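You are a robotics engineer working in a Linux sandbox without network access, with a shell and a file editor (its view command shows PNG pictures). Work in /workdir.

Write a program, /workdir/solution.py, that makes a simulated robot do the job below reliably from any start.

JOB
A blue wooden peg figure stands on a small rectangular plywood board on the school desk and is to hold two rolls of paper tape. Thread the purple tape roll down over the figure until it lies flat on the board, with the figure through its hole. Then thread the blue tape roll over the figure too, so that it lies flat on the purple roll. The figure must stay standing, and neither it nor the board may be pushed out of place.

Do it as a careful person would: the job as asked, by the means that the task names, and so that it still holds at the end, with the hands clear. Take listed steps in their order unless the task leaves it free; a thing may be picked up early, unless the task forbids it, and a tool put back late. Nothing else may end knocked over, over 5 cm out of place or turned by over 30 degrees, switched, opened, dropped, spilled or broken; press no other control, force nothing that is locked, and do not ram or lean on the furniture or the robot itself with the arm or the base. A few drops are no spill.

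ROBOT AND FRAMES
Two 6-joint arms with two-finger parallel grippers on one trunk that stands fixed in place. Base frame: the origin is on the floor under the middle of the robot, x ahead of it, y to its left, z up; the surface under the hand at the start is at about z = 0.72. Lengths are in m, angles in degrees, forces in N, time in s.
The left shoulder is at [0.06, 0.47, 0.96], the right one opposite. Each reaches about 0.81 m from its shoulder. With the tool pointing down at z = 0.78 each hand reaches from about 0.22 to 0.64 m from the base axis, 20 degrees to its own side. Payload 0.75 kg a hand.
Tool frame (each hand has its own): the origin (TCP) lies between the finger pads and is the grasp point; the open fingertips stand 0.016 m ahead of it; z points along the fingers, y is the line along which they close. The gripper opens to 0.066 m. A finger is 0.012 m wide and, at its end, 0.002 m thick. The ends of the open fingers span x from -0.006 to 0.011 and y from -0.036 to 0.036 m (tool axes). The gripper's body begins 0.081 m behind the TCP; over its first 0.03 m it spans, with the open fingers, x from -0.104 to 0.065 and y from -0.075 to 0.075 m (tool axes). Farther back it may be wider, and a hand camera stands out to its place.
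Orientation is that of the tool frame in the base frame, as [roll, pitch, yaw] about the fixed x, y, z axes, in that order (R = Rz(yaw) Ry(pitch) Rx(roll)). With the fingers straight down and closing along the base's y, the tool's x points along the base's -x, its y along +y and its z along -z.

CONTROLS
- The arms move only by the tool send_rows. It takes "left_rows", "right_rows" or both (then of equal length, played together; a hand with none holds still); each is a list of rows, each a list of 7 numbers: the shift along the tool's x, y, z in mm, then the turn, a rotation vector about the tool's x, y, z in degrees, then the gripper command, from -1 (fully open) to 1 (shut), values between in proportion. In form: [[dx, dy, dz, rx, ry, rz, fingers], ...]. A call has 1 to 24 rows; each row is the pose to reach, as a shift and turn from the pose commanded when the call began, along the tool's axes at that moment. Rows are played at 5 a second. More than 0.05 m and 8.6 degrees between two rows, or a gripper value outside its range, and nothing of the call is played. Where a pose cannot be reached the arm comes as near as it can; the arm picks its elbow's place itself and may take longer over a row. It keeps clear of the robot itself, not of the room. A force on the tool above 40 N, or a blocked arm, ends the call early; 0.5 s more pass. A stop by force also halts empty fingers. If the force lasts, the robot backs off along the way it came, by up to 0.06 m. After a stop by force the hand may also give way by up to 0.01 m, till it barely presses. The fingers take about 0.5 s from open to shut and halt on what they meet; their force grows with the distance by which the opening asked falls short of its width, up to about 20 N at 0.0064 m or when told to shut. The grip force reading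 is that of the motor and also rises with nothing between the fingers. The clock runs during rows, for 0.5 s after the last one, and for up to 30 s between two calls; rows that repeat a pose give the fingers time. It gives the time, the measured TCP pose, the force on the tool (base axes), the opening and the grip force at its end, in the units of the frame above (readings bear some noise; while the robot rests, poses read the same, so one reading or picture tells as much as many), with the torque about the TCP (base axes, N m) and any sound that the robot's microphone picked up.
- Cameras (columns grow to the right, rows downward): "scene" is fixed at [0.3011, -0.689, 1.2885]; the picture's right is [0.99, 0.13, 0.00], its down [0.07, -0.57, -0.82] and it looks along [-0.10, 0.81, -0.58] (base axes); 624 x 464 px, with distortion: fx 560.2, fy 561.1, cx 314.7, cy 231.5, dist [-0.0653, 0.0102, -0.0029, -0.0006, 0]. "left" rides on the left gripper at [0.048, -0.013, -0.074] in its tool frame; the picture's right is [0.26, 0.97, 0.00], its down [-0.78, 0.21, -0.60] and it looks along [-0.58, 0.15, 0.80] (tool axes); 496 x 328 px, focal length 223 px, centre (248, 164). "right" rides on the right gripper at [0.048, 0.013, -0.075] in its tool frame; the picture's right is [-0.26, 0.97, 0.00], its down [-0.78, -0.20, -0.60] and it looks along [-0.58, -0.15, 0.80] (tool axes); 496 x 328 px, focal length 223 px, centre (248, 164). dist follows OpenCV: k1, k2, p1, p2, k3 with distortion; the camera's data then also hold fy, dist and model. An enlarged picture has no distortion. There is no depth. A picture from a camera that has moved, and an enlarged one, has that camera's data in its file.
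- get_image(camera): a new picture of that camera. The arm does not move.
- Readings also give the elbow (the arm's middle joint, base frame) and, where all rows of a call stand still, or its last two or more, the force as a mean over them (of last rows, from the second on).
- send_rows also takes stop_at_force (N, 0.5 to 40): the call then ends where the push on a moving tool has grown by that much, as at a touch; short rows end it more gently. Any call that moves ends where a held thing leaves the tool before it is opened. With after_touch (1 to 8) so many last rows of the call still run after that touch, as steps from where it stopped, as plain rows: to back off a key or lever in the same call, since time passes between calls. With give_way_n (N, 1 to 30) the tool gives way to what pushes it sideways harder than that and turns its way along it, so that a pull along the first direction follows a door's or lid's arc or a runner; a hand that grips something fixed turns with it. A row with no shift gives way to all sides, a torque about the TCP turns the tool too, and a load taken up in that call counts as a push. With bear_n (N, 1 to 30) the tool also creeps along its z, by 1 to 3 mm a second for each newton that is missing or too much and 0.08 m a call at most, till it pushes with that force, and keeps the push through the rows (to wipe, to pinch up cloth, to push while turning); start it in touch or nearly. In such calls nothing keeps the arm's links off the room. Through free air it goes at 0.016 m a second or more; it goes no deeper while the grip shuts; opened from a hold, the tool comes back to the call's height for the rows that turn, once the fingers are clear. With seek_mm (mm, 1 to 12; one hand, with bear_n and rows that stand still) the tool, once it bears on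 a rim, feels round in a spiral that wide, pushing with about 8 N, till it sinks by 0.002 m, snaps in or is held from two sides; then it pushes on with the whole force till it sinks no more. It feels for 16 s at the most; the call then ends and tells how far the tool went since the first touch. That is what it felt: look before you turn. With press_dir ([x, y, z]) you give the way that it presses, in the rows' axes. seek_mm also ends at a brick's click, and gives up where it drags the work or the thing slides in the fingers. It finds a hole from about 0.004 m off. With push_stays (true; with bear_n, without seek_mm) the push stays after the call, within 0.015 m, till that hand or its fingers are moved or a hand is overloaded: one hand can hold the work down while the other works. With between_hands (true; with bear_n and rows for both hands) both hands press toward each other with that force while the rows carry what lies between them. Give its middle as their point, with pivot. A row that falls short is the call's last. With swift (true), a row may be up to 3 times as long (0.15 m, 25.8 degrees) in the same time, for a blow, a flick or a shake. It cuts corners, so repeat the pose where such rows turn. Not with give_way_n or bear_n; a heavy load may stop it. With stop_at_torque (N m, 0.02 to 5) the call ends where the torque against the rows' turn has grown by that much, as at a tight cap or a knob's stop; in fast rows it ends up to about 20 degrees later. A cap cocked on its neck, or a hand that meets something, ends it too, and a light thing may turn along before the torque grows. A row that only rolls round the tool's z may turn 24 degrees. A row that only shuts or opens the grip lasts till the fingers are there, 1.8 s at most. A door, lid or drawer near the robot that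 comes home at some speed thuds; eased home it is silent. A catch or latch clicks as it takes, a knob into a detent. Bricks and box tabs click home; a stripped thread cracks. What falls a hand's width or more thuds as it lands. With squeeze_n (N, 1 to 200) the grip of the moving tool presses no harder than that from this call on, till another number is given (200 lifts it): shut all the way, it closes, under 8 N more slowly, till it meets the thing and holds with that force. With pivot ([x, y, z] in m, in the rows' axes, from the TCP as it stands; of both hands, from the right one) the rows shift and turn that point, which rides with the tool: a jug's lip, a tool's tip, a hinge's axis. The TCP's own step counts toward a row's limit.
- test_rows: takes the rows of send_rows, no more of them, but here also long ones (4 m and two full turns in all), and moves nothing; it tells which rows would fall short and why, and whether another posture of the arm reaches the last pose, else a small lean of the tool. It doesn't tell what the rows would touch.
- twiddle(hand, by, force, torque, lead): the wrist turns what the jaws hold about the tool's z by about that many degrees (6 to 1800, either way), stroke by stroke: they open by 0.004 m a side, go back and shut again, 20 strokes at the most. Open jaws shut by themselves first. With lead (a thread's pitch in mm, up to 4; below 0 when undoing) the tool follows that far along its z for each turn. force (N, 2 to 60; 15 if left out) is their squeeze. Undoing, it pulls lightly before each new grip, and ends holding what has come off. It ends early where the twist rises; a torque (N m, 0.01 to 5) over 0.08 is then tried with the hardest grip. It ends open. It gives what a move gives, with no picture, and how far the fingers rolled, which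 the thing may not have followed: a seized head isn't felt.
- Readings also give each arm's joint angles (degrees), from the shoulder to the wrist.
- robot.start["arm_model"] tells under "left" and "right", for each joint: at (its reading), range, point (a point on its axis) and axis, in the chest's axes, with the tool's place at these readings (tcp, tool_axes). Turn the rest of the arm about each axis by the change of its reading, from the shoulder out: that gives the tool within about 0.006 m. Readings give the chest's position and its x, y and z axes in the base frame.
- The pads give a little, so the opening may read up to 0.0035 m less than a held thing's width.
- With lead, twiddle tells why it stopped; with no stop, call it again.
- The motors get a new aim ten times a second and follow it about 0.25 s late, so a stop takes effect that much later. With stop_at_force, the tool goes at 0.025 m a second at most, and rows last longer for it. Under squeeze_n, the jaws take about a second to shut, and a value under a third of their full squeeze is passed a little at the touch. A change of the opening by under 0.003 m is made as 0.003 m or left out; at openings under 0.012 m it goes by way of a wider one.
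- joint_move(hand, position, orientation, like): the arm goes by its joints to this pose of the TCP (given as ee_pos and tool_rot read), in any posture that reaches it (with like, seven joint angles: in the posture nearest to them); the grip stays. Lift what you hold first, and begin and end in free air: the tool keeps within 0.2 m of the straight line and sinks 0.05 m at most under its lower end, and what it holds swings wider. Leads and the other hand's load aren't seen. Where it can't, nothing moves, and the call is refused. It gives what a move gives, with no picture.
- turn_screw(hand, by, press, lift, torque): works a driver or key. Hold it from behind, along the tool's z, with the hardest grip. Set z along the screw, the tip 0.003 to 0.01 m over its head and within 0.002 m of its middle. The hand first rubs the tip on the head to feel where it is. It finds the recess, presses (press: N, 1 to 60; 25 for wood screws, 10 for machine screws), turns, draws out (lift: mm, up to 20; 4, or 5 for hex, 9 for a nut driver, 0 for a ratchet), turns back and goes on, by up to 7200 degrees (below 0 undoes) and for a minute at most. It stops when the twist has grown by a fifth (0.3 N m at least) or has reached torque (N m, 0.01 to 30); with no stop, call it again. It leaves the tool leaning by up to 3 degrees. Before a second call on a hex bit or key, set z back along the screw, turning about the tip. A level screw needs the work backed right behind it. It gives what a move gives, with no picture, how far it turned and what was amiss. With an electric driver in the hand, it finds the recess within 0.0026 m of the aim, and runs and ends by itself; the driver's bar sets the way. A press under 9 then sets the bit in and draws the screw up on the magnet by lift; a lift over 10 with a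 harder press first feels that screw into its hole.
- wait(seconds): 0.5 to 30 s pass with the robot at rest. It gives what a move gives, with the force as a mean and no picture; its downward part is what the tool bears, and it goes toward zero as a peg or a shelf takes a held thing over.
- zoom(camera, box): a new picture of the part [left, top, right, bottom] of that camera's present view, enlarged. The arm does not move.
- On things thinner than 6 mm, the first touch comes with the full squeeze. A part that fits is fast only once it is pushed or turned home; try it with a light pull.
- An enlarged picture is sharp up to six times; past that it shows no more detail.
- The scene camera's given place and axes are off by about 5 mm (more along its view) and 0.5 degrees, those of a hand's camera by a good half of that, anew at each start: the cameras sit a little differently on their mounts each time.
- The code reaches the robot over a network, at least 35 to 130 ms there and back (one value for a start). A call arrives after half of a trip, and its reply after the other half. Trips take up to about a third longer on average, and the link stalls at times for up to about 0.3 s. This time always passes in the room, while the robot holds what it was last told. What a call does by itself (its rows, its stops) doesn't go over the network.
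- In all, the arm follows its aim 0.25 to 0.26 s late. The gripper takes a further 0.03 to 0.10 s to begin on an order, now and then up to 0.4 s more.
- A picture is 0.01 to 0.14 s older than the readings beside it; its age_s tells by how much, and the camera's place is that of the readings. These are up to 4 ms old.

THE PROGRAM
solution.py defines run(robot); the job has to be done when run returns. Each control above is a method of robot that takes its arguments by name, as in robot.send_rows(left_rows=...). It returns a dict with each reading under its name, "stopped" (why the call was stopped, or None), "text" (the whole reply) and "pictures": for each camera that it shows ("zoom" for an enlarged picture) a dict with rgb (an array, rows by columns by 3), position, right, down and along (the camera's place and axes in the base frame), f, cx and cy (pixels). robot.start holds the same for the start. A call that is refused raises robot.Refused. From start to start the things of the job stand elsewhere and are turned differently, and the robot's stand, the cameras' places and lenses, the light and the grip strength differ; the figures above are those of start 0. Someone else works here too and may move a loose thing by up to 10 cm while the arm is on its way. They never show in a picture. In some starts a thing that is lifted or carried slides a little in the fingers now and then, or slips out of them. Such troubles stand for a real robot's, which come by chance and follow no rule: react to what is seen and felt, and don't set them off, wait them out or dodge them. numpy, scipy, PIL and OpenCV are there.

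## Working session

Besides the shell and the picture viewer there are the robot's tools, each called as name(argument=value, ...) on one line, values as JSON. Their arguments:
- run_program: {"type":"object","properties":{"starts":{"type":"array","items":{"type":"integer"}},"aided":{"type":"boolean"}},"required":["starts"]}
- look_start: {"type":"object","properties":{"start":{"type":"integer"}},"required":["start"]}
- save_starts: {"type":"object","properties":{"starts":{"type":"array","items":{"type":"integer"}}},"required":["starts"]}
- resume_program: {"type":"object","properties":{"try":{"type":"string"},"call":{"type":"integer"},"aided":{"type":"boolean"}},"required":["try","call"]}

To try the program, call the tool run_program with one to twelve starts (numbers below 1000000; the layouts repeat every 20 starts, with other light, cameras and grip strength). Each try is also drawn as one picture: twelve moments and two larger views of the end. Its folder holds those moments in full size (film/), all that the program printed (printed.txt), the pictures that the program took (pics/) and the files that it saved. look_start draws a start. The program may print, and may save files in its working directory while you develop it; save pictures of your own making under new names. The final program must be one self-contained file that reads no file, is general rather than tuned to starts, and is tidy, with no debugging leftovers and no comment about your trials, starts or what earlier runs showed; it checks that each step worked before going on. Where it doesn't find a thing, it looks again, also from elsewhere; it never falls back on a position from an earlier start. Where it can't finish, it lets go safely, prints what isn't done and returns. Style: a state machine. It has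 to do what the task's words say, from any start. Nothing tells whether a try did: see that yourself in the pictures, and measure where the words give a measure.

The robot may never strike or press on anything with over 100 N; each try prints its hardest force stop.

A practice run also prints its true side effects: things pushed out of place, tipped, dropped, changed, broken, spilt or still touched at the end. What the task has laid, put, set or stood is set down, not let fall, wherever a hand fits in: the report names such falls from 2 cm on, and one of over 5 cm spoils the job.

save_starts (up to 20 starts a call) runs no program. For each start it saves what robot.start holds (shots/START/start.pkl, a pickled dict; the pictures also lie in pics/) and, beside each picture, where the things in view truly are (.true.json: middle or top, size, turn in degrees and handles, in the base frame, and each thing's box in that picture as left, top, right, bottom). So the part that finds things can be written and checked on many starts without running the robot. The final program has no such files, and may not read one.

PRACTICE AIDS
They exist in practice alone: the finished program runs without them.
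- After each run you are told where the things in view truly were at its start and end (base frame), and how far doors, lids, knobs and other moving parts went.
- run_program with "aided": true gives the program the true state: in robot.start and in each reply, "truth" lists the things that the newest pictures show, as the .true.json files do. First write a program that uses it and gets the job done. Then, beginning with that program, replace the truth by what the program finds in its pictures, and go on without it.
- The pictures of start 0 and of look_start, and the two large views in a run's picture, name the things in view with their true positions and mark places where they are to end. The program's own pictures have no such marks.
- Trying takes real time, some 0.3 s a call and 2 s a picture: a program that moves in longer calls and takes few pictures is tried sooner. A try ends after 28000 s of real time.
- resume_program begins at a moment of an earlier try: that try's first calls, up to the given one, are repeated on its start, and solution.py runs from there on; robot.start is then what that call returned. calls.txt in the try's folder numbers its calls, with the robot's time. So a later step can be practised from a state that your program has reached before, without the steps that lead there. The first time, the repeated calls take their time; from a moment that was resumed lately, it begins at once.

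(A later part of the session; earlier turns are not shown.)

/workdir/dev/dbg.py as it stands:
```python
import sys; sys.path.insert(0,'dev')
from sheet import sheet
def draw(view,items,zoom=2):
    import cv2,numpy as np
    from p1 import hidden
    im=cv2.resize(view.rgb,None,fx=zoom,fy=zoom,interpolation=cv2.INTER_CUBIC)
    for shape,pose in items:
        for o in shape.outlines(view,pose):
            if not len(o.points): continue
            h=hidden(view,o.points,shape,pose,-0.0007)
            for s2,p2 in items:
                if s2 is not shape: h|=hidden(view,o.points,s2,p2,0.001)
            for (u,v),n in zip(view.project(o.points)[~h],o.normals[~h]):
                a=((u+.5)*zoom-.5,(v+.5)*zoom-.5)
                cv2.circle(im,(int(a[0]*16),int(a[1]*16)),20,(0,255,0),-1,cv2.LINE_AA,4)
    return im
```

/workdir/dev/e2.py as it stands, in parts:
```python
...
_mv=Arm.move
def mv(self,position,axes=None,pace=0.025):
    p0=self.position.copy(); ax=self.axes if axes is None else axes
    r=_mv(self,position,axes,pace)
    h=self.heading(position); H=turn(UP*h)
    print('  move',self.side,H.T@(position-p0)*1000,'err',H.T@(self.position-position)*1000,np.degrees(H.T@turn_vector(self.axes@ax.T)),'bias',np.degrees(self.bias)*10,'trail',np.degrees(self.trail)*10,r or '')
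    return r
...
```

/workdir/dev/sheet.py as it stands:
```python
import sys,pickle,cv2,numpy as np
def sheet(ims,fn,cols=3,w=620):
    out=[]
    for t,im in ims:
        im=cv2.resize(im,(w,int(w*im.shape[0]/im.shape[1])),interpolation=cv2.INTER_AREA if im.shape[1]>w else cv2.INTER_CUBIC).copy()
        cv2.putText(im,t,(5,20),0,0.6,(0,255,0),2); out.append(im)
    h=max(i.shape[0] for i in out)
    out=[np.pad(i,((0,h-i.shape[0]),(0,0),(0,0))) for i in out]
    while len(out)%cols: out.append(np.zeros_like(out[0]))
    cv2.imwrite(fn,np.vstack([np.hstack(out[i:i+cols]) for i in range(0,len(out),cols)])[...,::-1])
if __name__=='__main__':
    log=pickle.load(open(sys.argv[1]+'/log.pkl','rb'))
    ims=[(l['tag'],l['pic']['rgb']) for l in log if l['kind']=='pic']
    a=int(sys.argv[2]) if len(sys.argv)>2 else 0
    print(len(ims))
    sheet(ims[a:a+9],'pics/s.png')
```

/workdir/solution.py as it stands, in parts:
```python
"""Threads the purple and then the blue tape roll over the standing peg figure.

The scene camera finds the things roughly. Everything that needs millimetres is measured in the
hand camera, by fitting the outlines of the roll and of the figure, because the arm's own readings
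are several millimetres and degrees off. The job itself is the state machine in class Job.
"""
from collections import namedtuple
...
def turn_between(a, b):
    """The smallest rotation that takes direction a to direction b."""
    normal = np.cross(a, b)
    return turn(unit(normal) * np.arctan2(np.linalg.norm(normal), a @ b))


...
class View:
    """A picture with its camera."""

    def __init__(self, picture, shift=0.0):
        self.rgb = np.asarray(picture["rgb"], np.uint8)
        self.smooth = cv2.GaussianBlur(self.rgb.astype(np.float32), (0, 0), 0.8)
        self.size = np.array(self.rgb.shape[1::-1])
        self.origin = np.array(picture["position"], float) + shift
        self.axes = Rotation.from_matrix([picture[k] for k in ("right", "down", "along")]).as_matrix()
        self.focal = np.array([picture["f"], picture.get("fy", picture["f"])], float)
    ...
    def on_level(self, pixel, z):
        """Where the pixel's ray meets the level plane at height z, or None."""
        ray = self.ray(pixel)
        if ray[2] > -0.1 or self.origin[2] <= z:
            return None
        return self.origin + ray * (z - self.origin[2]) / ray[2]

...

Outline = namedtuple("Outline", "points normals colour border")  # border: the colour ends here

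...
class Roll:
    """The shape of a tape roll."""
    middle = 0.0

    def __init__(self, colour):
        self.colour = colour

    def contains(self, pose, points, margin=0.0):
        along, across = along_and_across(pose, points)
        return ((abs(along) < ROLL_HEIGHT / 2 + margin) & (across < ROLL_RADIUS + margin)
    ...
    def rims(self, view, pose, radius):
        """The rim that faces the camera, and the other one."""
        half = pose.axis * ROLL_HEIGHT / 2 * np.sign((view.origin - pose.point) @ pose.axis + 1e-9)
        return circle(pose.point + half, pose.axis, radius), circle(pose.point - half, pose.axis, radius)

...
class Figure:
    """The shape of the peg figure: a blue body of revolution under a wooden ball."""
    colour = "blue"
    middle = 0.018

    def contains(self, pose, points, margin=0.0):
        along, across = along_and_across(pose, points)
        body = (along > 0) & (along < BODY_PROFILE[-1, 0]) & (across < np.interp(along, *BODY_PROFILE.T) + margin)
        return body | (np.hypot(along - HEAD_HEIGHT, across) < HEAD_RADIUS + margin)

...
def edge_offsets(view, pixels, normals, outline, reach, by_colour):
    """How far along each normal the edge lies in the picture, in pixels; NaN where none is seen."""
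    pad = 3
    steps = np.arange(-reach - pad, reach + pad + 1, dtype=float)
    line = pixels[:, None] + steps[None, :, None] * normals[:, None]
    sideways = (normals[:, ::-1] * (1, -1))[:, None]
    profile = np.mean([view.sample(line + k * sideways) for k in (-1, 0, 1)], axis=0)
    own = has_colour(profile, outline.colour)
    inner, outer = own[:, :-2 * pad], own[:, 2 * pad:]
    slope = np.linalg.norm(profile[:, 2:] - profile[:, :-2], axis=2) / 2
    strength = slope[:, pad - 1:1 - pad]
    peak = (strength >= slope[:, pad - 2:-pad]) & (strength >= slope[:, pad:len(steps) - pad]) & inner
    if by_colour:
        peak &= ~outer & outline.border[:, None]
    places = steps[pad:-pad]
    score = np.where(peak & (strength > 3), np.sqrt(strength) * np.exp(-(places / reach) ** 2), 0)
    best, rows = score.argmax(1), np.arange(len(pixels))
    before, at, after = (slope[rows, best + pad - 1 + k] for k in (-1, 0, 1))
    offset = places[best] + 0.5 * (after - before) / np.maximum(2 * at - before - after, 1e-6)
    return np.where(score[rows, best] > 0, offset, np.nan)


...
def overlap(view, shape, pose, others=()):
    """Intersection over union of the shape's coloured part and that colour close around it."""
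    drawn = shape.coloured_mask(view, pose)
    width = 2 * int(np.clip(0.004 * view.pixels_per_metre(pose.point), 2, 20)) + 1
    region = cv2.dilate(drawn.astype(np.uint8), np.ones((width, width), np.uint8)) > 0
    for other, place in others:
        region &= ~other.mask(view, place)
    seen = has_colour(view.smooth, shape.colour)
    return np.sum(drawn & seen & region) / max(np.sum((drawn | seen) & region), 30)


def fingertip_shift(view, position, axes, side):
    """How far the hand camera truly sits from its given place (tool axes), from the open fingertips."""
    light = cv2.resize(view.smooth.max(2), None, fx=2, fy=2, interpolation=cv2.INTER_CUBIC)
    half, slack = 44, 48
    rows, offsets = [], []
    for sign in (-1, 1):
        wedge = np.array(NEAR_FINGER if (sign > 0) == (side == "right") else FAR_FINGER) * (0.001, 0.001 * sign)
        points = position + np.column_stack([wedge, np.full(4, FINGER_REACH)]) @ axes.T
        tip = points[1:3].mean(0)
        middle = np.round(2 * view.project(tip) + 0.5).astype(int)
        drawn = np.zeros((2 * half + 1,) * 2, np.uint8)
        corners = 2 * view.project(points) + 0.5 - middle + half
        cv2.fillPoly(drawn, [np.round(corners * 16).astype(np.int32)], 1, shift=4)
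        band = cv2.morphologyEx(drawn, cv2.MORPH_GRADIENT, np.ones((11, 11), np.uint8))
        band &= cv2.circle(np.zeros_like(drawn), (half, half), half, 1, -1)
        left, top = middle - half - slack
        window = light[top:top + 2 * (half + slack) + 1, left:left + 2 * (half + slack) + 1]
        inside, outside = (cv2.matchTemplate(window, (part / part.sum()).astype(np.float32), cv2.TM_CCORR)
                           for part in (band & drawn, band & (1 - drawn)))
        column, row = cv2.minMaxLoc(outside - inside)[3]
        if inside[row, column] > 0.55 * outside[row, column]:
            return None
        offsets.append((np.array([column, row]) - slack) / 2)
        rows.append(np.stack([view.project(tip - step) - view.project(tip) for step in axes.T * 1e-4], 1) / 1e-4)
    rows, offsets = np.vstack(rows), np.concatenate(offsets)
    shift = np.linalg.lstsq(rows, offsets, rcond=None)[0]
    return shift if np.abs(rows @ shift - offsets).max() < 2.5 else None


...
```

View /workdir/pics/s.png

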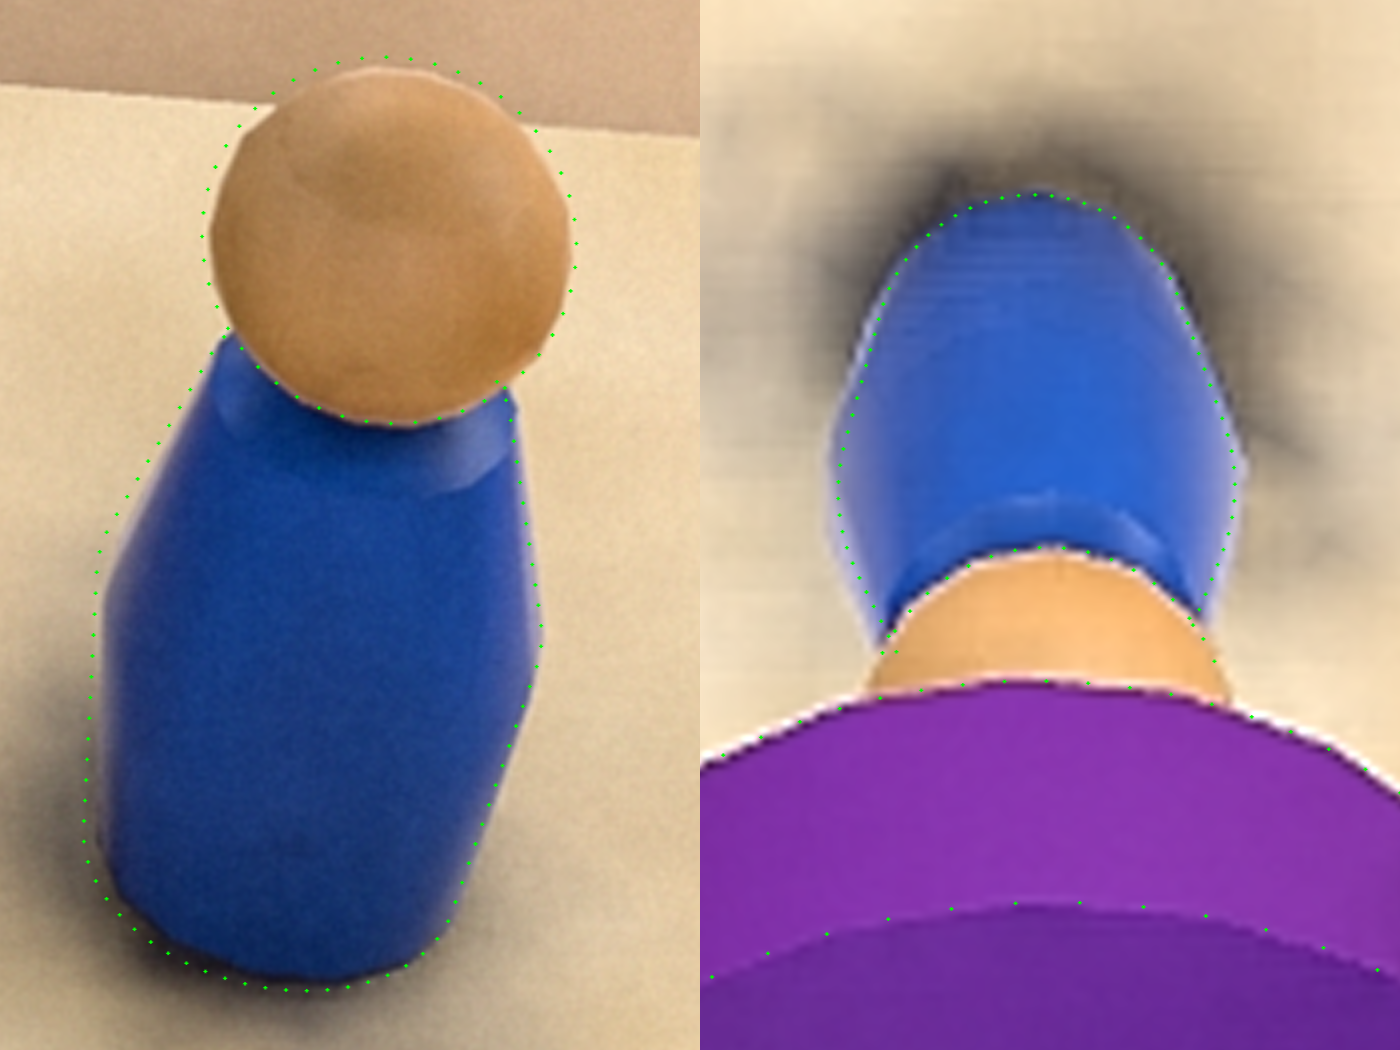

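```bash
cd /workdir; cat > dev/p1.py <<'E'
"""Threads the purple and then the blue tape roll over the standing peg figure.

The scene camera finds the things roughly. Whatever needs millimetres is measured in the hand
camera, by fitting the outlines of the roll, the figure and the board, because the arms' own
readings are several millimetres and degrees off. The job itself is the state machine in Job.
"""
from collections import namedtuple

import cv2
import numpy as np
from scipy.spatial.transform import Rotation

# The things, in metres.
DESK_Z = 0.72
BOARD_LENGTH, BOARD_WIDTH, BOARD_THICKNESS = 0.14, 0.08, 0.008
ROLL_RADIUS, HOLE_RADIUS, ROLL_HEIGHT = 0.0239, 0.0157, 0.015
BODY_PROFILE = np.array([(0.0, 0.0108), (0.021, 0.0127), (0.037, 0.0088), (0.041, 0.005)])  # height, radius
HEAD_HEIGHT, HEAD_RADIUS = 0.050, 0.0102
FIGURE_HEIGHT = HEAD_HEIGHT + HEAD_RADIUS

# The fingers: how far they reach beyond the TCP, and the open tips' outlines as the hand camera
# sees them (tool x and y in millimetres, at that reach).
FINGER_REACH = 0.016
FAR_FINGER = [(5.4, 48.9), (9.1, 33.1), (-1.0, 33.1), (-17.5, 44.2)]
NEAR_FINGER = [(5.0, 45.0), (9.1, 33.1), (-1.0, 33.1), (-16.6, 38.6)]

UP = np.array([0.0, 0.0, 1.0])


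# ----------------------------------------------------------------------------------- geometry

class Pose(namedtuple("Pose", "point frame")):
    """A roll's middle, the figure's foot or the middle of the board's top, and the thing's axes."""

    @property
    def axis(self):
        return self.frame[:, 2]

    def inside(self, other):
        """This pose in the other one's frame."""
        return Pose(other.frame.T @ (self.point - other.point), other.frame.T @ self.frame)

    def carried_by(self, other):
        """The reverse of inside."""
        return Pose(other.point + other.frame @ self.point, other.frame @ self.frame)


def upright(point):
    return Pose(np.array(point, float), np.eye(3))


def unit(v):
    return v / np.maximum(np.linalg.norm(v, axis=-1, keepdims=True), 1e-12)


def turn(vector):
    return Rotation.from_rotvec(vector).as_matrix()


def turn_vector(matrix):
    return Rotation.from_matrix(matrix).as_rotvec()


def turn_between(a, b):
    """The smallest rotation that takes direction a to direction b."""
    normal = np.cross(a, b)
    return turn(unit(normal) * np.arctan2(np.linalg.norm(normal), a @ b))


def degrees_between(a, b):
    return float(np.degrees(np.arccos(np.clip(a @ b, -1, 1))))


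def circle(centre, axis, radius, count=72):
    frame = turn_between(UP, axis)
    angles = np.linspace(0, 2 * np.pi, count, endpoint=False)[:, None]
    return centre + radius * (np.cos(angles) * frame[:, 0] + np.sin(angles) * frame[:, 1])


def along_and_across(pose, points):
    """The points' height along the pose's axis and their distance from it."""
    offset = points - pose.point
    along = offset @ pose.axis
    return along, np.linalg.norm(offset - along[..., None] * pose.axis, axis=-1)


# ------------------------------------------------------------------------------------- vision

class View:
    """A picture with its camera."""

    def __init__(self, picture, shift=0.0):
        self.rgb = np.asarray(picture["rgb"], np.uint8)
        self.smooth = cv2.GaussianBlur(self.rgb.astype(np.float32), (0, 0), 0.8)
        self.size = np.array(self.rgb.shape[1::-1])
        self.origin = np.array(picture["position"], float) + shift
        self.axes = Rotation.from_matrix([picture[k] for k in ("right", "down", "along")]).as_matrix()
        self.focal = np.array([picture["f"], picture.get("fy", picture["f"])], float)
        self.centre = np.array([picture["cx"], picture["cy"]], float) - 0.5
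        self.dist = np.array(picture.get("dist", np.zeros(5)), float)

    def project(self, points):
        local = (points - self.origin) @ self.axes.T
        x, y = np.moveaxis(local[..., :2] / np.maximum(local[..., 2:], 1e-3), -1, 0)
        k1, k2, p1, p2, k3 = self.dist
        r2 = np.minimum(x * x + y * y, 2.0)
        gain = 1 + r2 * (k1 + r2 * (k2 + r2 * k3))
        bent = np.stack([x * gain + 2 * p1 * x * y + p2 * (r2 + 2 * x * x),
                         y * gain + 2 * p2 * x * y + p1 * (r2 + 2 * y * y)], -1)
        return bent * self.focal + self.centre

    def on_level(self, pixel, z):
        """Where the pixel's ray meets the level plane at height z, or None."""
        bent = ((np.asarray(pixel, float) - self.centre) / self.focal).reshape(1, 1, 2)
        ray = unit(np.append(cv2.undistortPoints(bent, np.eye(3), self.dist), 1.0) @ self.axes)
        if ray[2] > -0.1 or self.origin[2] <= z:
            return None
        return self.origin + ray * (z - self.origin[2]) / ray[2]

    def pixels_per_metre(self, point):
        return self.focal[0] / max((point - self.origin) @ self.axes[2], 0.02)

    def shows(self, points, margin=0):
        pixels = self.project(points)
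        return np.all((pixels >= margin) & (pixels <= self.size - 1 - margin), axis=-1)

    def sample(self, pixels):
        pixels = pixels.astype(np.float32)
        return cv2.remap(self.smooth, pixels[..., 0], pixels[..., 1], cv2.INTER_LINEAR,
                         borderMode=cv2.BORDER_REPLICATE)

    def hull_mask(self, points):
        mask = np.zeros(self.rgb.shape[:2], np.uint8)
        pixels = np.clip(self.project(points), -4000, 4000)
        cv2.fillConvexPoly(mask, cv2.convexHull(np.round(pixels * 16).astype(np.int32)), 1, shift=4)
        return mask > 0

    def within(self, points, solid, margin=0.0):
        """Which of the points appear inside the outline of a convex solid, by margin pixels."""
        hull = cv2.convexHull(self.project(solid).astype(np.float32))
        return np.array([cv2.pointPolygonTest(hull, tuple(p), True) > margin for p in self.project(points)])

    def circle_normals(self, points):
        pixels = self.project(points)
        normals = unit(np.roll(pixels, 1, 0) - np.roll(pixels, -1, 0))[:, ::-1] * (1, -1)
        return normals * np.sign(np.sum(normals * (pixels - pixels.mean(0))))


def has_colour(rgb, colour):
    red, green, blue = rgb[..., 0], rgb[..., 1], rgb[..., 2]
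    if colour == "purple":
        return (blue - green > 0.33 * blue + 8) & (red - green > 0.3 * (blue - green)) & (red < 1.1 * blue)
    if colour == "blue":
        return (blue - red > 0.4 * blue + 14) & (green > red - 0.05 * blue) & (green < 0.8 * blue)
    if colour == "wood":
        return (red > 50) & (red > 1.2 * blue) & (red > green)
    return (green > 70) & (green > 0.95 * blue) & (green > 0.7 * red)  # pale plywood


# Points on a thing's edges, their normals in the picture (pointing away from the colour), the
# colour beside them, and which of them can be sought from afar as the place where that colour ends.
Outline = namedtuple("Outline", "points normals colour border")


def hull_outline(view, points, colour, count=90):
    """Evenly spaced points on the outline of a convex solid."""
    pixels = view.project(points)
    order = cv2.convexHull(pixels.astype(np.float32), returnPoints=False)[:, 0]
    order = np.append(order, order[0])
    steps = np.diff(pixels[order], axis=0)
    length = np.append(0, np.cumsum(np.linalg.norm(steps, axis=1)))
    spots = (np.arange(count) + 0.5) * length[-1] / count
    spaced = np.stack([np.interp(spots, length, points[order, k]) for k in range(3)], 1)
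    tangents = unit(steps[np.clip(np.searchsorted(length, spots) - 1, 0, len(steps) - 1)])
    return Outline(spaced, tangents[:, ::-1] * (1, -1), colour, np.ones(count, bool))


class Roll:
    """The shape of a tape roll."""
    middle = 0.0

    def __init__(self, colour):
        self.colour = colour

    def contains(self, pose, points, margin):
        along, across = along_and_across(pose, points)
        return ((abs(along) < ROLL_HEIGHT / 2 + margin) & (across < ROLL_RADIUS + margin)
                & (across > HOLE_RADIUS - margin))

    def rims(self, view, pose, radius):
        """The rim that faces the camera, and the other one."""
        half = pose.axis * np.copysign(ROLL_HEIGHT / 2, (view.origin - pose.point) @ pose.axis)
        return circle(pose.point + half, pose.axis, radius), circle(pose.point - half, pose.axis, radius)

    def mask(self, view, pose):
        near, far = self.rims(view, pose, HOLE_RADIUS)
        hole = view.hull_mask(near) & view.hull_mask(far)
        return view.hull_mask(np.vstack(self.rims(view, pose, ROLL_RADIUS))) & ~hole

    coloured_mask = mask

    def outlines(self, view, pose):
        outer = self.rims(view, pose, ROLL_RADIUS)
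        near, far = self.rims(view, pose, HOLE_RADIUS)
        crease = np.sum(unit(outer[0] - outer[0].mean(0)) * unit(view.origin - outer[0]), 1) > 0.25
        through = view.within(far, near)
        return [hull_outline(view, np.vstack(outer), self.colour),
                Outline(outer[0][crease], view.circle_normals(outer[0])[crease], self.colour, ~crease[crease]),
                Outline(near, -view.circle_normals(near), self.colour, view.within(near, far)),
                Outline(far[through], -view.circle_normals(far)[through], self.colour, through[through])]


class Figure:
    """The shape of the peg figure: a blue body of revolution under a wooden ball."""
    colour = "blue"
    middle = 0.018

    def contains(self, pose, points, margin):
        along, across = along_and_across(pose, points)
        body = (along > 0) & (along < BODY_PROFILE[-1, 0]) & (across < np.interp(along, *BODY_PROFILE.T) + margin)
        return body | (np.hypot(along - HEAD_HEIGHT, across) < HEAD_RADIUS + margin)

    def body(self, pose):
        return np.vstack([circle(pose.point + height * pose.axis, pose.axis, radius)
                          for height, radius in BODY_PROFILE])

    def head(self, view, pose):
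        centre = pose.point + HEAD_HEIGHT * pose.axis
        sight = view.origin - centre
        ratio = min(HEAD_RADIUS / np.linalg.norm(sight), 0.9)
        return circle(centre + sight * ratio ** 2, unit(sight), HEAD_RADIUS * np.sqrt(1 - ratio ** 2))

    def mask(self, view, pose):
        return view.hull_mask(self.body(pose)) | view.hull_mask(self.head(view, pose))

    def coloured_mask(self, view, pose):
        return view.hull_mask(self.body(pose)) & ~view.hull_mask(self.head(view, pose))

    def outlines(self, view, pose):
        body, head = self.body(pose), self.head(view, pose)
        normals, collar = view.circle_normals(head), view.within(head, body, 2)
        return [hull_outline(view, body, self.colour),
                Outline(head[collar], -normals[collar], self.colour, collar[collar]),
                Outline(head[~collar], normals[~collar], "wood", collar[~collar])]


class Board:
    """The shape of the board's top."""
    colour = "plywood"

    def contains(self, pose, points, margin):
        return np.zeros(points.shape[:-1], bool)

    def corners(self, pose):
        signs = np.array([(1, 1, 0), (-1, 1, 0), (-1, -1, 0), (1, -1, 0)])
        return pose.point + signs * (BOARD_LENGTH / 2, BOARD_WIDTH / 2, 0) @ pose.frame.T

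    def outlines(self, view, pose):
        corners, outlines = self.corners(pose), []
        for start, end in zip(corners, np.roll(corners, -1, 0)):
            count = int(np.linalg.norm(end - start) / 0.002)
            points = start + np.linspace(0.03, 0.97, count)[:, None] * (end - start)
            normals = unit(np.gradient(view.project(points), axis=0))[:, ::-1] * (-1, 1)
            outlines.append(Outline(points, normals, self.colour, np.ones(count, bool)))
        return outlines


FIGURE, BOARD = Figure(), Board()


def hidden(view, points, shape, pose, margin):
    """Which of the points the shape, grown by the margin, hides from the camera."""
    ways = np.arange(0.0, 0.16, 0.001)[:, None, None] * unit(view.origin - points)
    return shape.contains(pose, points + ways, margin).any(0)


def edge_offsets(view, pixels, normals, colour, border, reach, coarse):
    """How far along each normal the edge lies in the picture, in pixels; NaN where none is seen."""
    pad = 4
    steps = np.arange(-reach - pad, reach + pad + 1, dtype=float)
    line = pixels[:, None] + steps[None, :, None] * normals[:, None]
    sideways = (normals[:, ::-1] * (1, -1))[:, None]
    profile = np.mean([view.sample(line + k * sideways) for k in (-1, 0, 1)], axis=0)
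    own = has_colour(profile, colour)
    places, rows = steps[pad:-pad], np.arange(len(pixels))

    def shifted(values, by):
        return values[:, pad + by:len(steps) - pad + by]

    if coarse and colour != "plywood":
        ends = shifted(own, -2) & shifted(own, 0) & ~shifted(own, 1) & ~shifted(own, 3) & border[:, None]
        best = np.where(ends, abs(places), np.inf).argmin(1)
        return np.where(ends[rows, best], places[best] + 0.5, np.nan)
    change = np.gradient(profile, axis=1)
    slope = np.linalg.norm(change, axis=2)
    before, at, after = (shifted(slope, by) for by in (-1, 0, 1))
    peak = (at >= before) & (at >= after) & (at > 2.5) & (shifted(own, -2) | shifted(own, -4))
    if colour == "plywood":  # paler than the desk and its own sides, which are not as dark as a finger
        peak &= (shifted(change[..., 1], 0) < 0) & (shifted(profile[..., 0], 4) > 0.35 * shifted(profile[..., 0], -4))
    score = np.where(peak, np.sqrt(at) * np.exp(-(places / reach) ** 2), 0)
    best = score.argmax(1)
    offsets = places + 0.5 * (after - before) / np.maximum(2 * at - before - after, 1e-6)
    return np.where(score[rows, best] > 0, offsets[rows, best], np.nan)


# support: the share of the visible outline that lies on edges; count: how many points that is.
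Fit = namedtuple("Fit", "pose support count")


def fit_shape(view, shape, guess, others=(), spread=0.02, tilt=6.0, search=0.008):
    """Fits the shape's outlines to the picture's edges, beginning at and leaning on a guess.

    others are (shape, pose) pairs that may hide it. spread (m) and tilt (degrees) tell how far the
    guess may be off along and about its own axes, and search (m) how far to look for edges.
    """
    scale = view.pixels_per_metre(guess.point)
    noise = max(0.5, 0.00015 * scale)
    prior = np.zeros((6, 6))
    prior[:3, :3] = (guess.frame / np.square(spread)) @ guess.frame.T
    prior[3:, 3:] = (guess.frame / np.square(np.radians(tilt))) @ guess.frame.T
    wide = int(search * scale)
    stages = [(reach, True) for reach in (wide, wide, wide // 2) if reach > 3] + [(4, False), (3, False)]
    pose = guess
    for reach, coarse in stages:
        rows, offsets = [], []
        for outline in shape.outlines(view, pose):
            usable = view.shows(outline.points, 4) & ~hidden(view, outline.points, shape, pose, -0.0007)
            for other, place in others:
                usable &= ~hidden(view, outline.points, other, place, 0.001)
            if usable.any():
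                points, normals = outline.points[usable], outline.normals[usable]
                pixels = view.project(points)
                shift = np.stack([np.sum((view.project(points + step) - pixels) * normals, 1)
                                  for step in np.eye(3) * 1e-5], 1) / 1e-5
                rows.append(np.hstack([shift, np.cross(points - pose.point, shift)]))
                offsets.append(edge_offsets(view, pixels, normals, outline.colour, outline.border[usable],
                                            reach, coarse))
        visible = sum(map(len, offsets))
        if visible < 10:
            return Fit(guess, 0.0, 0)
        rows, offsets = np.vstack(rows), np.concatenate(offsets)
        rows, offsets = rows[np.isfinite(offsets)], offsets[np.isfinite(offsets)]
        drift = np.append(guess.point - pose.point, turn_vector(guess.frame @ pose.frame.T))
        step = np.zeros(6)
        for width in np.geomspace(reach, max(2 * noise, reach / 5), 5):
            # Neighbouring edge points share their errors, so each counts for a ninth.
            weights = 1 / (1 + ((offsets - rows @ step) / width) ** 2) ** 2 / (3 * noise) ** 2
            step = np.linalg.solve(rows.T @ (rows * weights[:, None]) + prior,
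                                   rows.T @ (weights * offsets) + prior @ drift)
        pose = Pose(pose.point + step[:3], turn(step[3:]) @ pose.frame)
    count = int(np.sum(abs(offsets - rows @ step) < 2 * noise))
    return Fit(pose, count / visible, count)


def overlap(view, shape, pose, others=()):
    """Intersection over union of the shape's coloured part and that colour close around it."""
    drawn = shape.coloured_mask(view, pose)
    width = 2 * int(np.clip(0.004 * view.pixels_per_metre(pose.point), 2, 20)) + 1
    region = cv2.dilate(drawn.astype(np.uint8), np.ones((width, width), np.uint8)) > 0
    for other, place in others:
        region &= ~other.mask(view, place)
    seen = has_colour(view.smooth, shape.colour)
    return np.sum(drawn & seen & region) / max(np.sum((drawn | seen) & region), 30)


def fingertip_shift(view, tool, side):
    """How far the hand camera truly sits from its given place (tool axes), from the open fingertips."""
    light = cv2.resize(view.smooth.max(2), None, fx=2, fy=2, interpolation=cv2.INTER_CUBIC)
    half, slack = 44, 48
    rows, offsets = [], []
    for sign in (-1, 1):
        wedge = np.array(NEAR_FINGER if (sign > 0) == (side == "right") else FAR_FINGER) * (0.001, 0.001 * sign)
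        points = tool.point + np.column_stack([wedge, np.full(4, FINGER_REACH)]) @ tool.frame.T
        tip = points[1:3].mean(0)
        middle = np.round(2 * view.project(tip) + 0.5).astype(int)
        drawn = np.zeros((2 * half + 1,) * 2, np.uint8)
        corners = 2 * view.project(points) + 0.5 - middle + half
        cv2.fillPoly(drawn, [np.round(corners * 16).astype(np.int32)], 1, shift=4)
        band = cv2.morphologyEx(drawn, cv2.MORPH_GRADIENT, np.ones((11, 11), np.uint8))
        band &= cv2.circle(np.zeros_like(drawn), (half, half), half, 1, -1)
        left, top = middle - half - slack
        window = light[top:top + 2 * (half + slack) + 1, left:left + 2 * (half + slack) + 1]
        inside, outside = (cv2.matchTemplate(window, (part / part.sum()).astype(np.float32), cv2.TM_CCORR)
                           for part in (band & drawn, band & (1 - drawn)))
        column, row = cv2.minMaxLoc(outside - inside)[3]
        if inside[row, column] > 0.55 * outside[row, column]:
            return None
        offsets.append((np.array([column, row]) - slack) / 2)
        rows.append(np.stack([view.project(tip - step) - view.project(tip)
                              for step in tool.frame.T * 1e-4], 1) / 1e-4)
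    rows, offsets = np.vstack(rows), np.concatenate(offsets)
    shift = np.linalg.lstsq(rows, offsets, rcond=None)[0]
    return shift if np.abs(rows @ shift - offsets).max() < 2.5 else None

E
cat > dev/t3.py <<'E'
import sys,pickle,time,json; sys.path.insert(0,'dev')
import p1
from p1 import *
from dbg import *
np.set_printoptions(precision=1,suppress=True,linewidth=200,sign=' ',floatmode='fixed')
ims=[]; DATA=[]
for run in ('005_start1','005_start4'):
  log=pickle.load(open(f'runs/{run}/log.pkl','rb')); last=None
  for i,l in enumerate(log):
    if 'colour' not in l or 'after' in l['tag']: continue
    v=View(l['pic'],l['R']@l['shift']); T=l['truth']
    g=lambda n:[t for t in T if t['name']==n]
    if not g('wooden peg figure') or not g('plywood plaque'): continue
    ft=np.array(g('wooden peg figure')[0]['centre'])-[0,0,.030]; bt=np.array(g('plywood plaque')[0]['centre'])+[0,0,.004]
    rt=max((np.array(t['centre']) for t in g('paper tape roll') if np.linalg.norm(np.array(t['centre'])-l['p'])<0.06),key=lambda c:c[2])
    sh=Roll(l['colour']); tool=Pose(l['p'],l['R'])
    if last!=l['colour']:
        held=upright(l['p']+l['R']@[.003,0,.011]).inside(tool); first=True; last=l['colour']; fig=upright(ft+held.carried_by(tool).point-rt)
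    r=fit_shape(v,sh,held.carried_by(tool),[(FIGURE,fig)],search=.012); r=fit_shape(v,sh,r.pose,[(FIGURE,fig)],search=.003); held=r.pose.inside(tool)
    oth=[(sh,r.pose)]
    if first:
        fig=upright(ft+r.pose.point-rt)
        fits=[fit_shape(v,BOARD,Pose(fig.point,turn(UP*np.radians(a))),oth+[(FIGURE,fig)],spread=.01,tilt=(4,4,15),search=.014) for a in range(0,180,15)]
        print([f.count for f in fits])
        b=max(fits,key=lambda f:f.count); b=fit_shape(v,BOARD,b.pose,oth+[(FIGURE,fig)],spread=.01,tilt=4,search=.003)
        fig=Pose(b.pose.point,b.pose.frame)
    else:
        rel=fig.inside(board)
        b=fit_shape(v,BOARD,board,oth+[(FIGURE,fig)],spread=.001,tilt=.4,search=.003); fig=rel.carried_by(b.pose)
    board=b.pose; first=False
    if l['colour']=='blue':
        pu=fit_shape(v,Roll('purple'),Pose(fig.point+fig.axis*.0075,fig.frame),oth+[(FIGURE,fig)],spread=.003,tilt=1,search=.004); oth.append((Roll('purple'),pu.pose))
    f=fit_shape(v,FIGURE,fig,oth,spread=(.002,.002,.0002),tilt=.2,search=.003); 
    fig=f.pose._replace(point=f.pose.point-board.axis*((f.pose.point-board.point)@board.axis),frame=board.frame)
    B=board.frame@turn(UP*np.pi/2); B=B if B[0,0]>0 else B@turn(UP*np.pi)
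    H=turn(UP*np.arctan2(l['R'][1,2],l['R'][0,2]))
    print(run[-2:],i,l['colour'][0],'h',round((rt-ft)[2]*1000),'up',np.degrees(board.axis[:2]),'roll-board err',H.T@(B.T@(r.pose.point-board.point)-(rt-bt))*1000,'roll-fig err',H.T@(B.T@(r.pose.point-f.pose.point)-(rt-ft))*1000,'tilt %.1f'%degrees_between(r.pose.axis,board.axis),'sup %.2f %.2f/%d %.2f/%d'%(r.support,b.support,b.count,f.support,f.count), (H.T@B.T@(pu.pose.point-board.point)*1000) if l['colour']=='blue' else '')
    ims.append((f'{run[-1]} {i}',draw(v,oth+[(FIGURE,f.pose),(BOARD,board)])))
    DATA.append((v,Pose(board.point+B@(ft-bt),board.frame),oth))
sheet(ims[::3][:12],'pics/s.png',cols=3,w=620)
pickle.dump(DATA,open('dev/data.pkl','wb'))
E
python dev/t3.py
```

```text
[29, 14, 2, 11, 83, 113, 114, 114, 81, 5, 4, 12]
t1 3 p h 95 up [ 0.5 -0.8] roll-board err [ 0.2 -1.9  0.2] roll-fig err [-0.0 -0.9  0.2] tilt 1.4 sup 0.95 0.95/114 0.64/67 
t1 4 p h 94 up [ 0.5 -0.8] roll-board err [ 0.7 -2.0  0.6] roll-fig err [ 0.3 -1.1  0.6] tilt 1.5 sup 0.95 0.92/115 0.66/61 
t1 5 p h 96 up [ 0.4 -0.8] roll-board err [ 0.8 -2.0  0.8] roll-fig err [ 0.5 -1.0  0.8] tilt 1.5 sup 0.94 0.95/118 0.67/64 
t1 6 p h 79 up [ 0.4 -0.8] roll-board err [ 0.4 -1.5  0.8] roll-fig err [-0.2 -0.7  0.8] tilt 1.6 sup 0.94 0.90/113 0.67/38 
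t1 7 p h 68 up [ 0.3 -0.8] roll-board err [ 0.5 -2.2  0.2] roll-fig err [-0.2 -1.1  0.2] tilt 1.2 sup 0.96 0.89/117 0.91/60 
t1 8 p h 56 up [ 0.3 -0.8] roll-board err [ 0.4 -1.9  0.2] roll-fig err [-0.4 -0.5  0.2] tilt 1.4 sup 0.95 0.80/79 0.74/52 
t1 9 p h 45 up [ 0.4 -0.8] roll-board err [ 0.4 -2.2  0.1] roll-fig err [-0.4 -0.5  0.0] tilt 1.3 sup 0.94 0.77/88 0.66/61 
t1 10 p h 38 up [ 0.4 -0.7] roll-board err [ 0.5 -1.1  0.6] roll-fig err [ 0.0  0.5  0.5] tilt 1.5 sup 0.93 0.76/90 0.77/76 
t1 11 p h 26 up [ 0.4 -0.7] roll-board err [ 0.7 -1.2  0.7] roll-fig err [ 0.4  0.6  0.5] tilt 1.3 sup 0.92 0.68/89 0.86/83 
t1 12 p h 19 up [ 0.4 -0.7] roll-board err [ 0.2 -1.5  0.1] roll-fig err [-0.1  0.4 -0.1] tilt 1.3 sup 0.93 0.63/87 0.82/86 
t1 13 p h 8 up [ 0.4 -0.8] roll-board err [ 0.5 -1.7 -0.0] roll-fig err [ 0.1  0.2 -0.1] tilt 1.0 sup 0.89 0.60/90 0.70/72 
[32, 16, 18, 4, 57, 55, 55, 54, 40, 56, 28, 11]
t1 19 b h 85 up [ 1.3  0.8] roll-board err [-0.2 -1.0  1.8] roll-fig err [-0.5 -0.7  1.7] tilt 9.3 sup 0.92 1.00/55 0.70/43 [ 0.4 -1.3  8.9]
t1 20 b h 95 up [ 1.3  0.8] roll-board err [-0.4 -0.5  1.5] roll-fig err [-0.5 -0.1  1.4] tilt 9.3 sup 0.90 1.00/38 0.72/39 [ 1.7 -0.2  7.5]
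t1 21 b h 92 up [ 1.3  0.8] roll-board err [-0.8 -0.9  2.1] roll-fig err [-1.0 -0.6  2.1] tilt 9.3 sup 0.94 1.00/42 0.81/52 [ 1.4 -1.0  7.7]
t1 22 b h 79 up [ 1.3  0.8] roll-board err [-0.8 -1.2  1.9] roll-fig err [-1.0 -1.0  1.8] tilt 9.6 sup 0.91 1.00/52 0.69/41 [ 0.8 -1.2  8.5]
t1 23 b h 68 up [ 1.3  0.8] roll-board err [-0.6 -0.8  1.0] roll-fig err [ 0.6 -0.5  1.0] tilt 9.4 sup 0.92 1.00/60 0.71/24 [ 0.3 -1.4  8.9]
t1 24 b h 56 up [ 1.2  0.7] roll-board err [-0.7 -0.5  1.8] roll-fig err [ 1.4  0.4  1.8] tilt 9.5 sup 0.91 1.00/33 0.50/14 [ 0.3 -0.3  7.5]
t1 25 b h 44 up [ 1.2  0.7] roll-board err [-0.6 -0.4  1.6] roll-fig err [ 1.6  0.4  1.6] tilt 12.8 sup 0.90 1.00/45 0.34/17 [ 0.1 -1.4  8.6]
t1 26 b h 36 up [ 1.2  0.7] roll-board err [-1.0 -0.4  1.5] roll-fig err [-1.4 -0.1  1.3] tilt 13.1 sup 0.89 1.00/50 0.43/38 [ 1.0 -1.1  8.5]
t1 27 b h 27 up [ 1.2  0.6] roll-board err [-1.0 -0.3  1.3] roll-fig err [-1.3  0.1  1.1] tilt 13.0 sup 0.90 0.91/48 0.53/52 [ 3.1 -0.8  8.4]
t1 28 b h 26 up [ 1.1  0.6] roll-board err [-1.0 -0.1  0.8] roll-fig err [-2.2 -1.3  0.7] tilt 8.4 sup 0.89 0.87/48 0.47/46 [ 1.4 -0.8  8.0]
[18, 15, 8, 11, 26, 72, 99, 97, 13, 10, 6, 17]
t4 5 p h 96 up [ 2.4  1.9] roll-board err [ 0.4 -2.3  0.2] roll-fig err [ 0.1 -1.3  0.2] tilt 0.9 sup 0.88 1.00/98 0.62/61 
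t4 6 p h 96 up [ 2.5  1.8] roll-board err [ 1.2 -2.0 -0.4] roll-fig err [ 0.9 -1.0 -0.4] tilt 0.8 sup 0.85 1.00/101 0.51/50 
t4 7 p h 95 up [ 2.5  1.9] roll-board err [ 0.2 -2.3 -0.1] roll-fig err [ 0.0 -1.4 -0.1] tilt 0.8 sup 0.85 1.00/99 0.59/55 
t4 8 p h 77 up [ 2.4  1.9] roll-board err [ 0.5 -2.0 -0.2] roll-fig err [ 0.1 -1.3 -0.2] tilt 1.3 sup 0.86 0.94/107 0.65/37 
t4 9 p h 67 up [ 2.4  1.8] roll-board err [ 0.3 -1.9  0.3] roll-fig err [-0.2 -1.1  0.3] tilt 1.3 sup 0.84 0.92/103 0.60/38 
t4 10 p h 56 up [ 2.4  1.8] roll-board err [ 0.8 -2.1  0.4] roll-fig err [ 0.2 -1.0  0.3] tilt 1.5 sup 0.81 0.82/65 0.49/33 
t4 11 p h 46 up [ 2.4  1.8] roll-board err [ 0.6 -1.8 -0.2] roll-fig err [-0.5  0.1 -0.3] tilt 1.8 sup 0.84 0.76/68 0.70/55 
t4 12 p h 29 up [ 2.3  1.8] roll-board err [ 0.4 -1.2  0.2] roll-fig err [-0.0  0.6  0.1] tilt 2.7 sup 0.82 0.78/83 0.84/78 
t4 13 p h 26 up [ 2.2  1.7] roll-board err [ 0.7 -2.0  0.3] roll-fig err [ 0.2 -0.2  0.1] tilt 2.8 sup 0.85 0.73/81 0.79/76 
t4 14 p h 19 up [ 2.2  1.6] roll-board err [ 0.4 -1.3 -0.1] roll-fig err [-0.1  0.2 -0.3] tilt 3.0 sup 0.90 0.71/83 0.72/76 
t4 15 p h 9 up [ 2.4  1.6] roll-board err [ 1.1 -0.7 -0.9] roll-fig err [ 0.6  0.2 -1.0] tilt 2.8 sup 0.87 0.65/70 0.75/89 
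[35, 10, 14, 6, 54, 74, 86, 85, 27, 8, 11, 30]
t4 20 b h 98 up [ 2.2  2.2] roll-board err [ 0.7 -4.0  0.5] roll-fig err [ 0.6 -2.1  0.5] tilt 2.0 sup 0.85 0.99/86 0.65/68 [ 0.3 -1.4  6.8]
t4 21 b h 96 up [ 2.2  2.2] roll-board err [ 0.6 -3.2 -0.4] roll-fig err [ 0.6 -1.3 -0.4] tilt 1.2 sup 0.86 1.00/100 0.62/55 [ 0.4 -1.3  6.7]
t4 22 b h 95 up [ 2.2  2.2] roll-board err [ 1.1 -4.0  0.1] roll-fig err [ 1.1 -2.1  0.1] tilt 1.2 sup 0.88 1.00/101 0.62/54 [ 0.4 -1.3  6.6]
t4 23 b h 80 up [ 2.3  2.2] roll-board err [ 1.0 -3.0 -0.1] roll-fig err [ 1.0 -1.5 -0.2] tilt 1.2 sup 0.87 0.96/98 0.69/41 [ 0.5 -1.4  6.8]
t4 24 b h 69 up [ 2.4  2.1] roll-board err [ 0.4 -3.2 -0.2] roll-fig err [ 1.2 -1.8 -0.2] tilt 1.3 sup 0.90 0.92/98 0.89/31 [ 0.5 -1.4  6.9]
t4 25 b h 55 up [ 2.3  2.1] roll-board err [ 0.6 -3.0  0.1] roll-fig err [ 1.8 -1.6  0.1] tilt 0.9 sup 0.83 0.84/67 0.54/25 [ 0.6 -1.6  6.9]
t4 26 b h 46 up [ 2.4  2.0] roll-board err [ 0.3 -2.5  0.3] roll-fig err [-0.2 -1.8  0.3] tilt 0.8 sup 0.86 0.80/68 0.37/19 [ 0.6 -1.6  6.9]
t4 27 b h 37 up [ 2.4  2.0] roll-board err [ 0.0 -2.1 -0.3] roll-fig err [-0.3  0.1 -0.4] tilt 0.6 sup 0.84 0.73/72 0.89/74 [ 0.7 -1.6  6.9]
t4 28 b h 26 up [ 2.5  1.8] roll-board err [ 1.4 -1.9 -0.3] roll-fig err [ 0.9 -0.4 -0.2] tilt 0.9 sup 0.90 0.70/67 0.81/78 [ 1.2 -1.2  7.1]
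t4 29 b h 24 up [ 2.6  1.8] roll-board err [ 1.2 -1.1 -0.7] roll-fig err [ 0.4  0.3 -0.5] tilt 0.4 sup 0.93 0.69/66 0.82/80 [ 1.3 -1.0  7.0]
```

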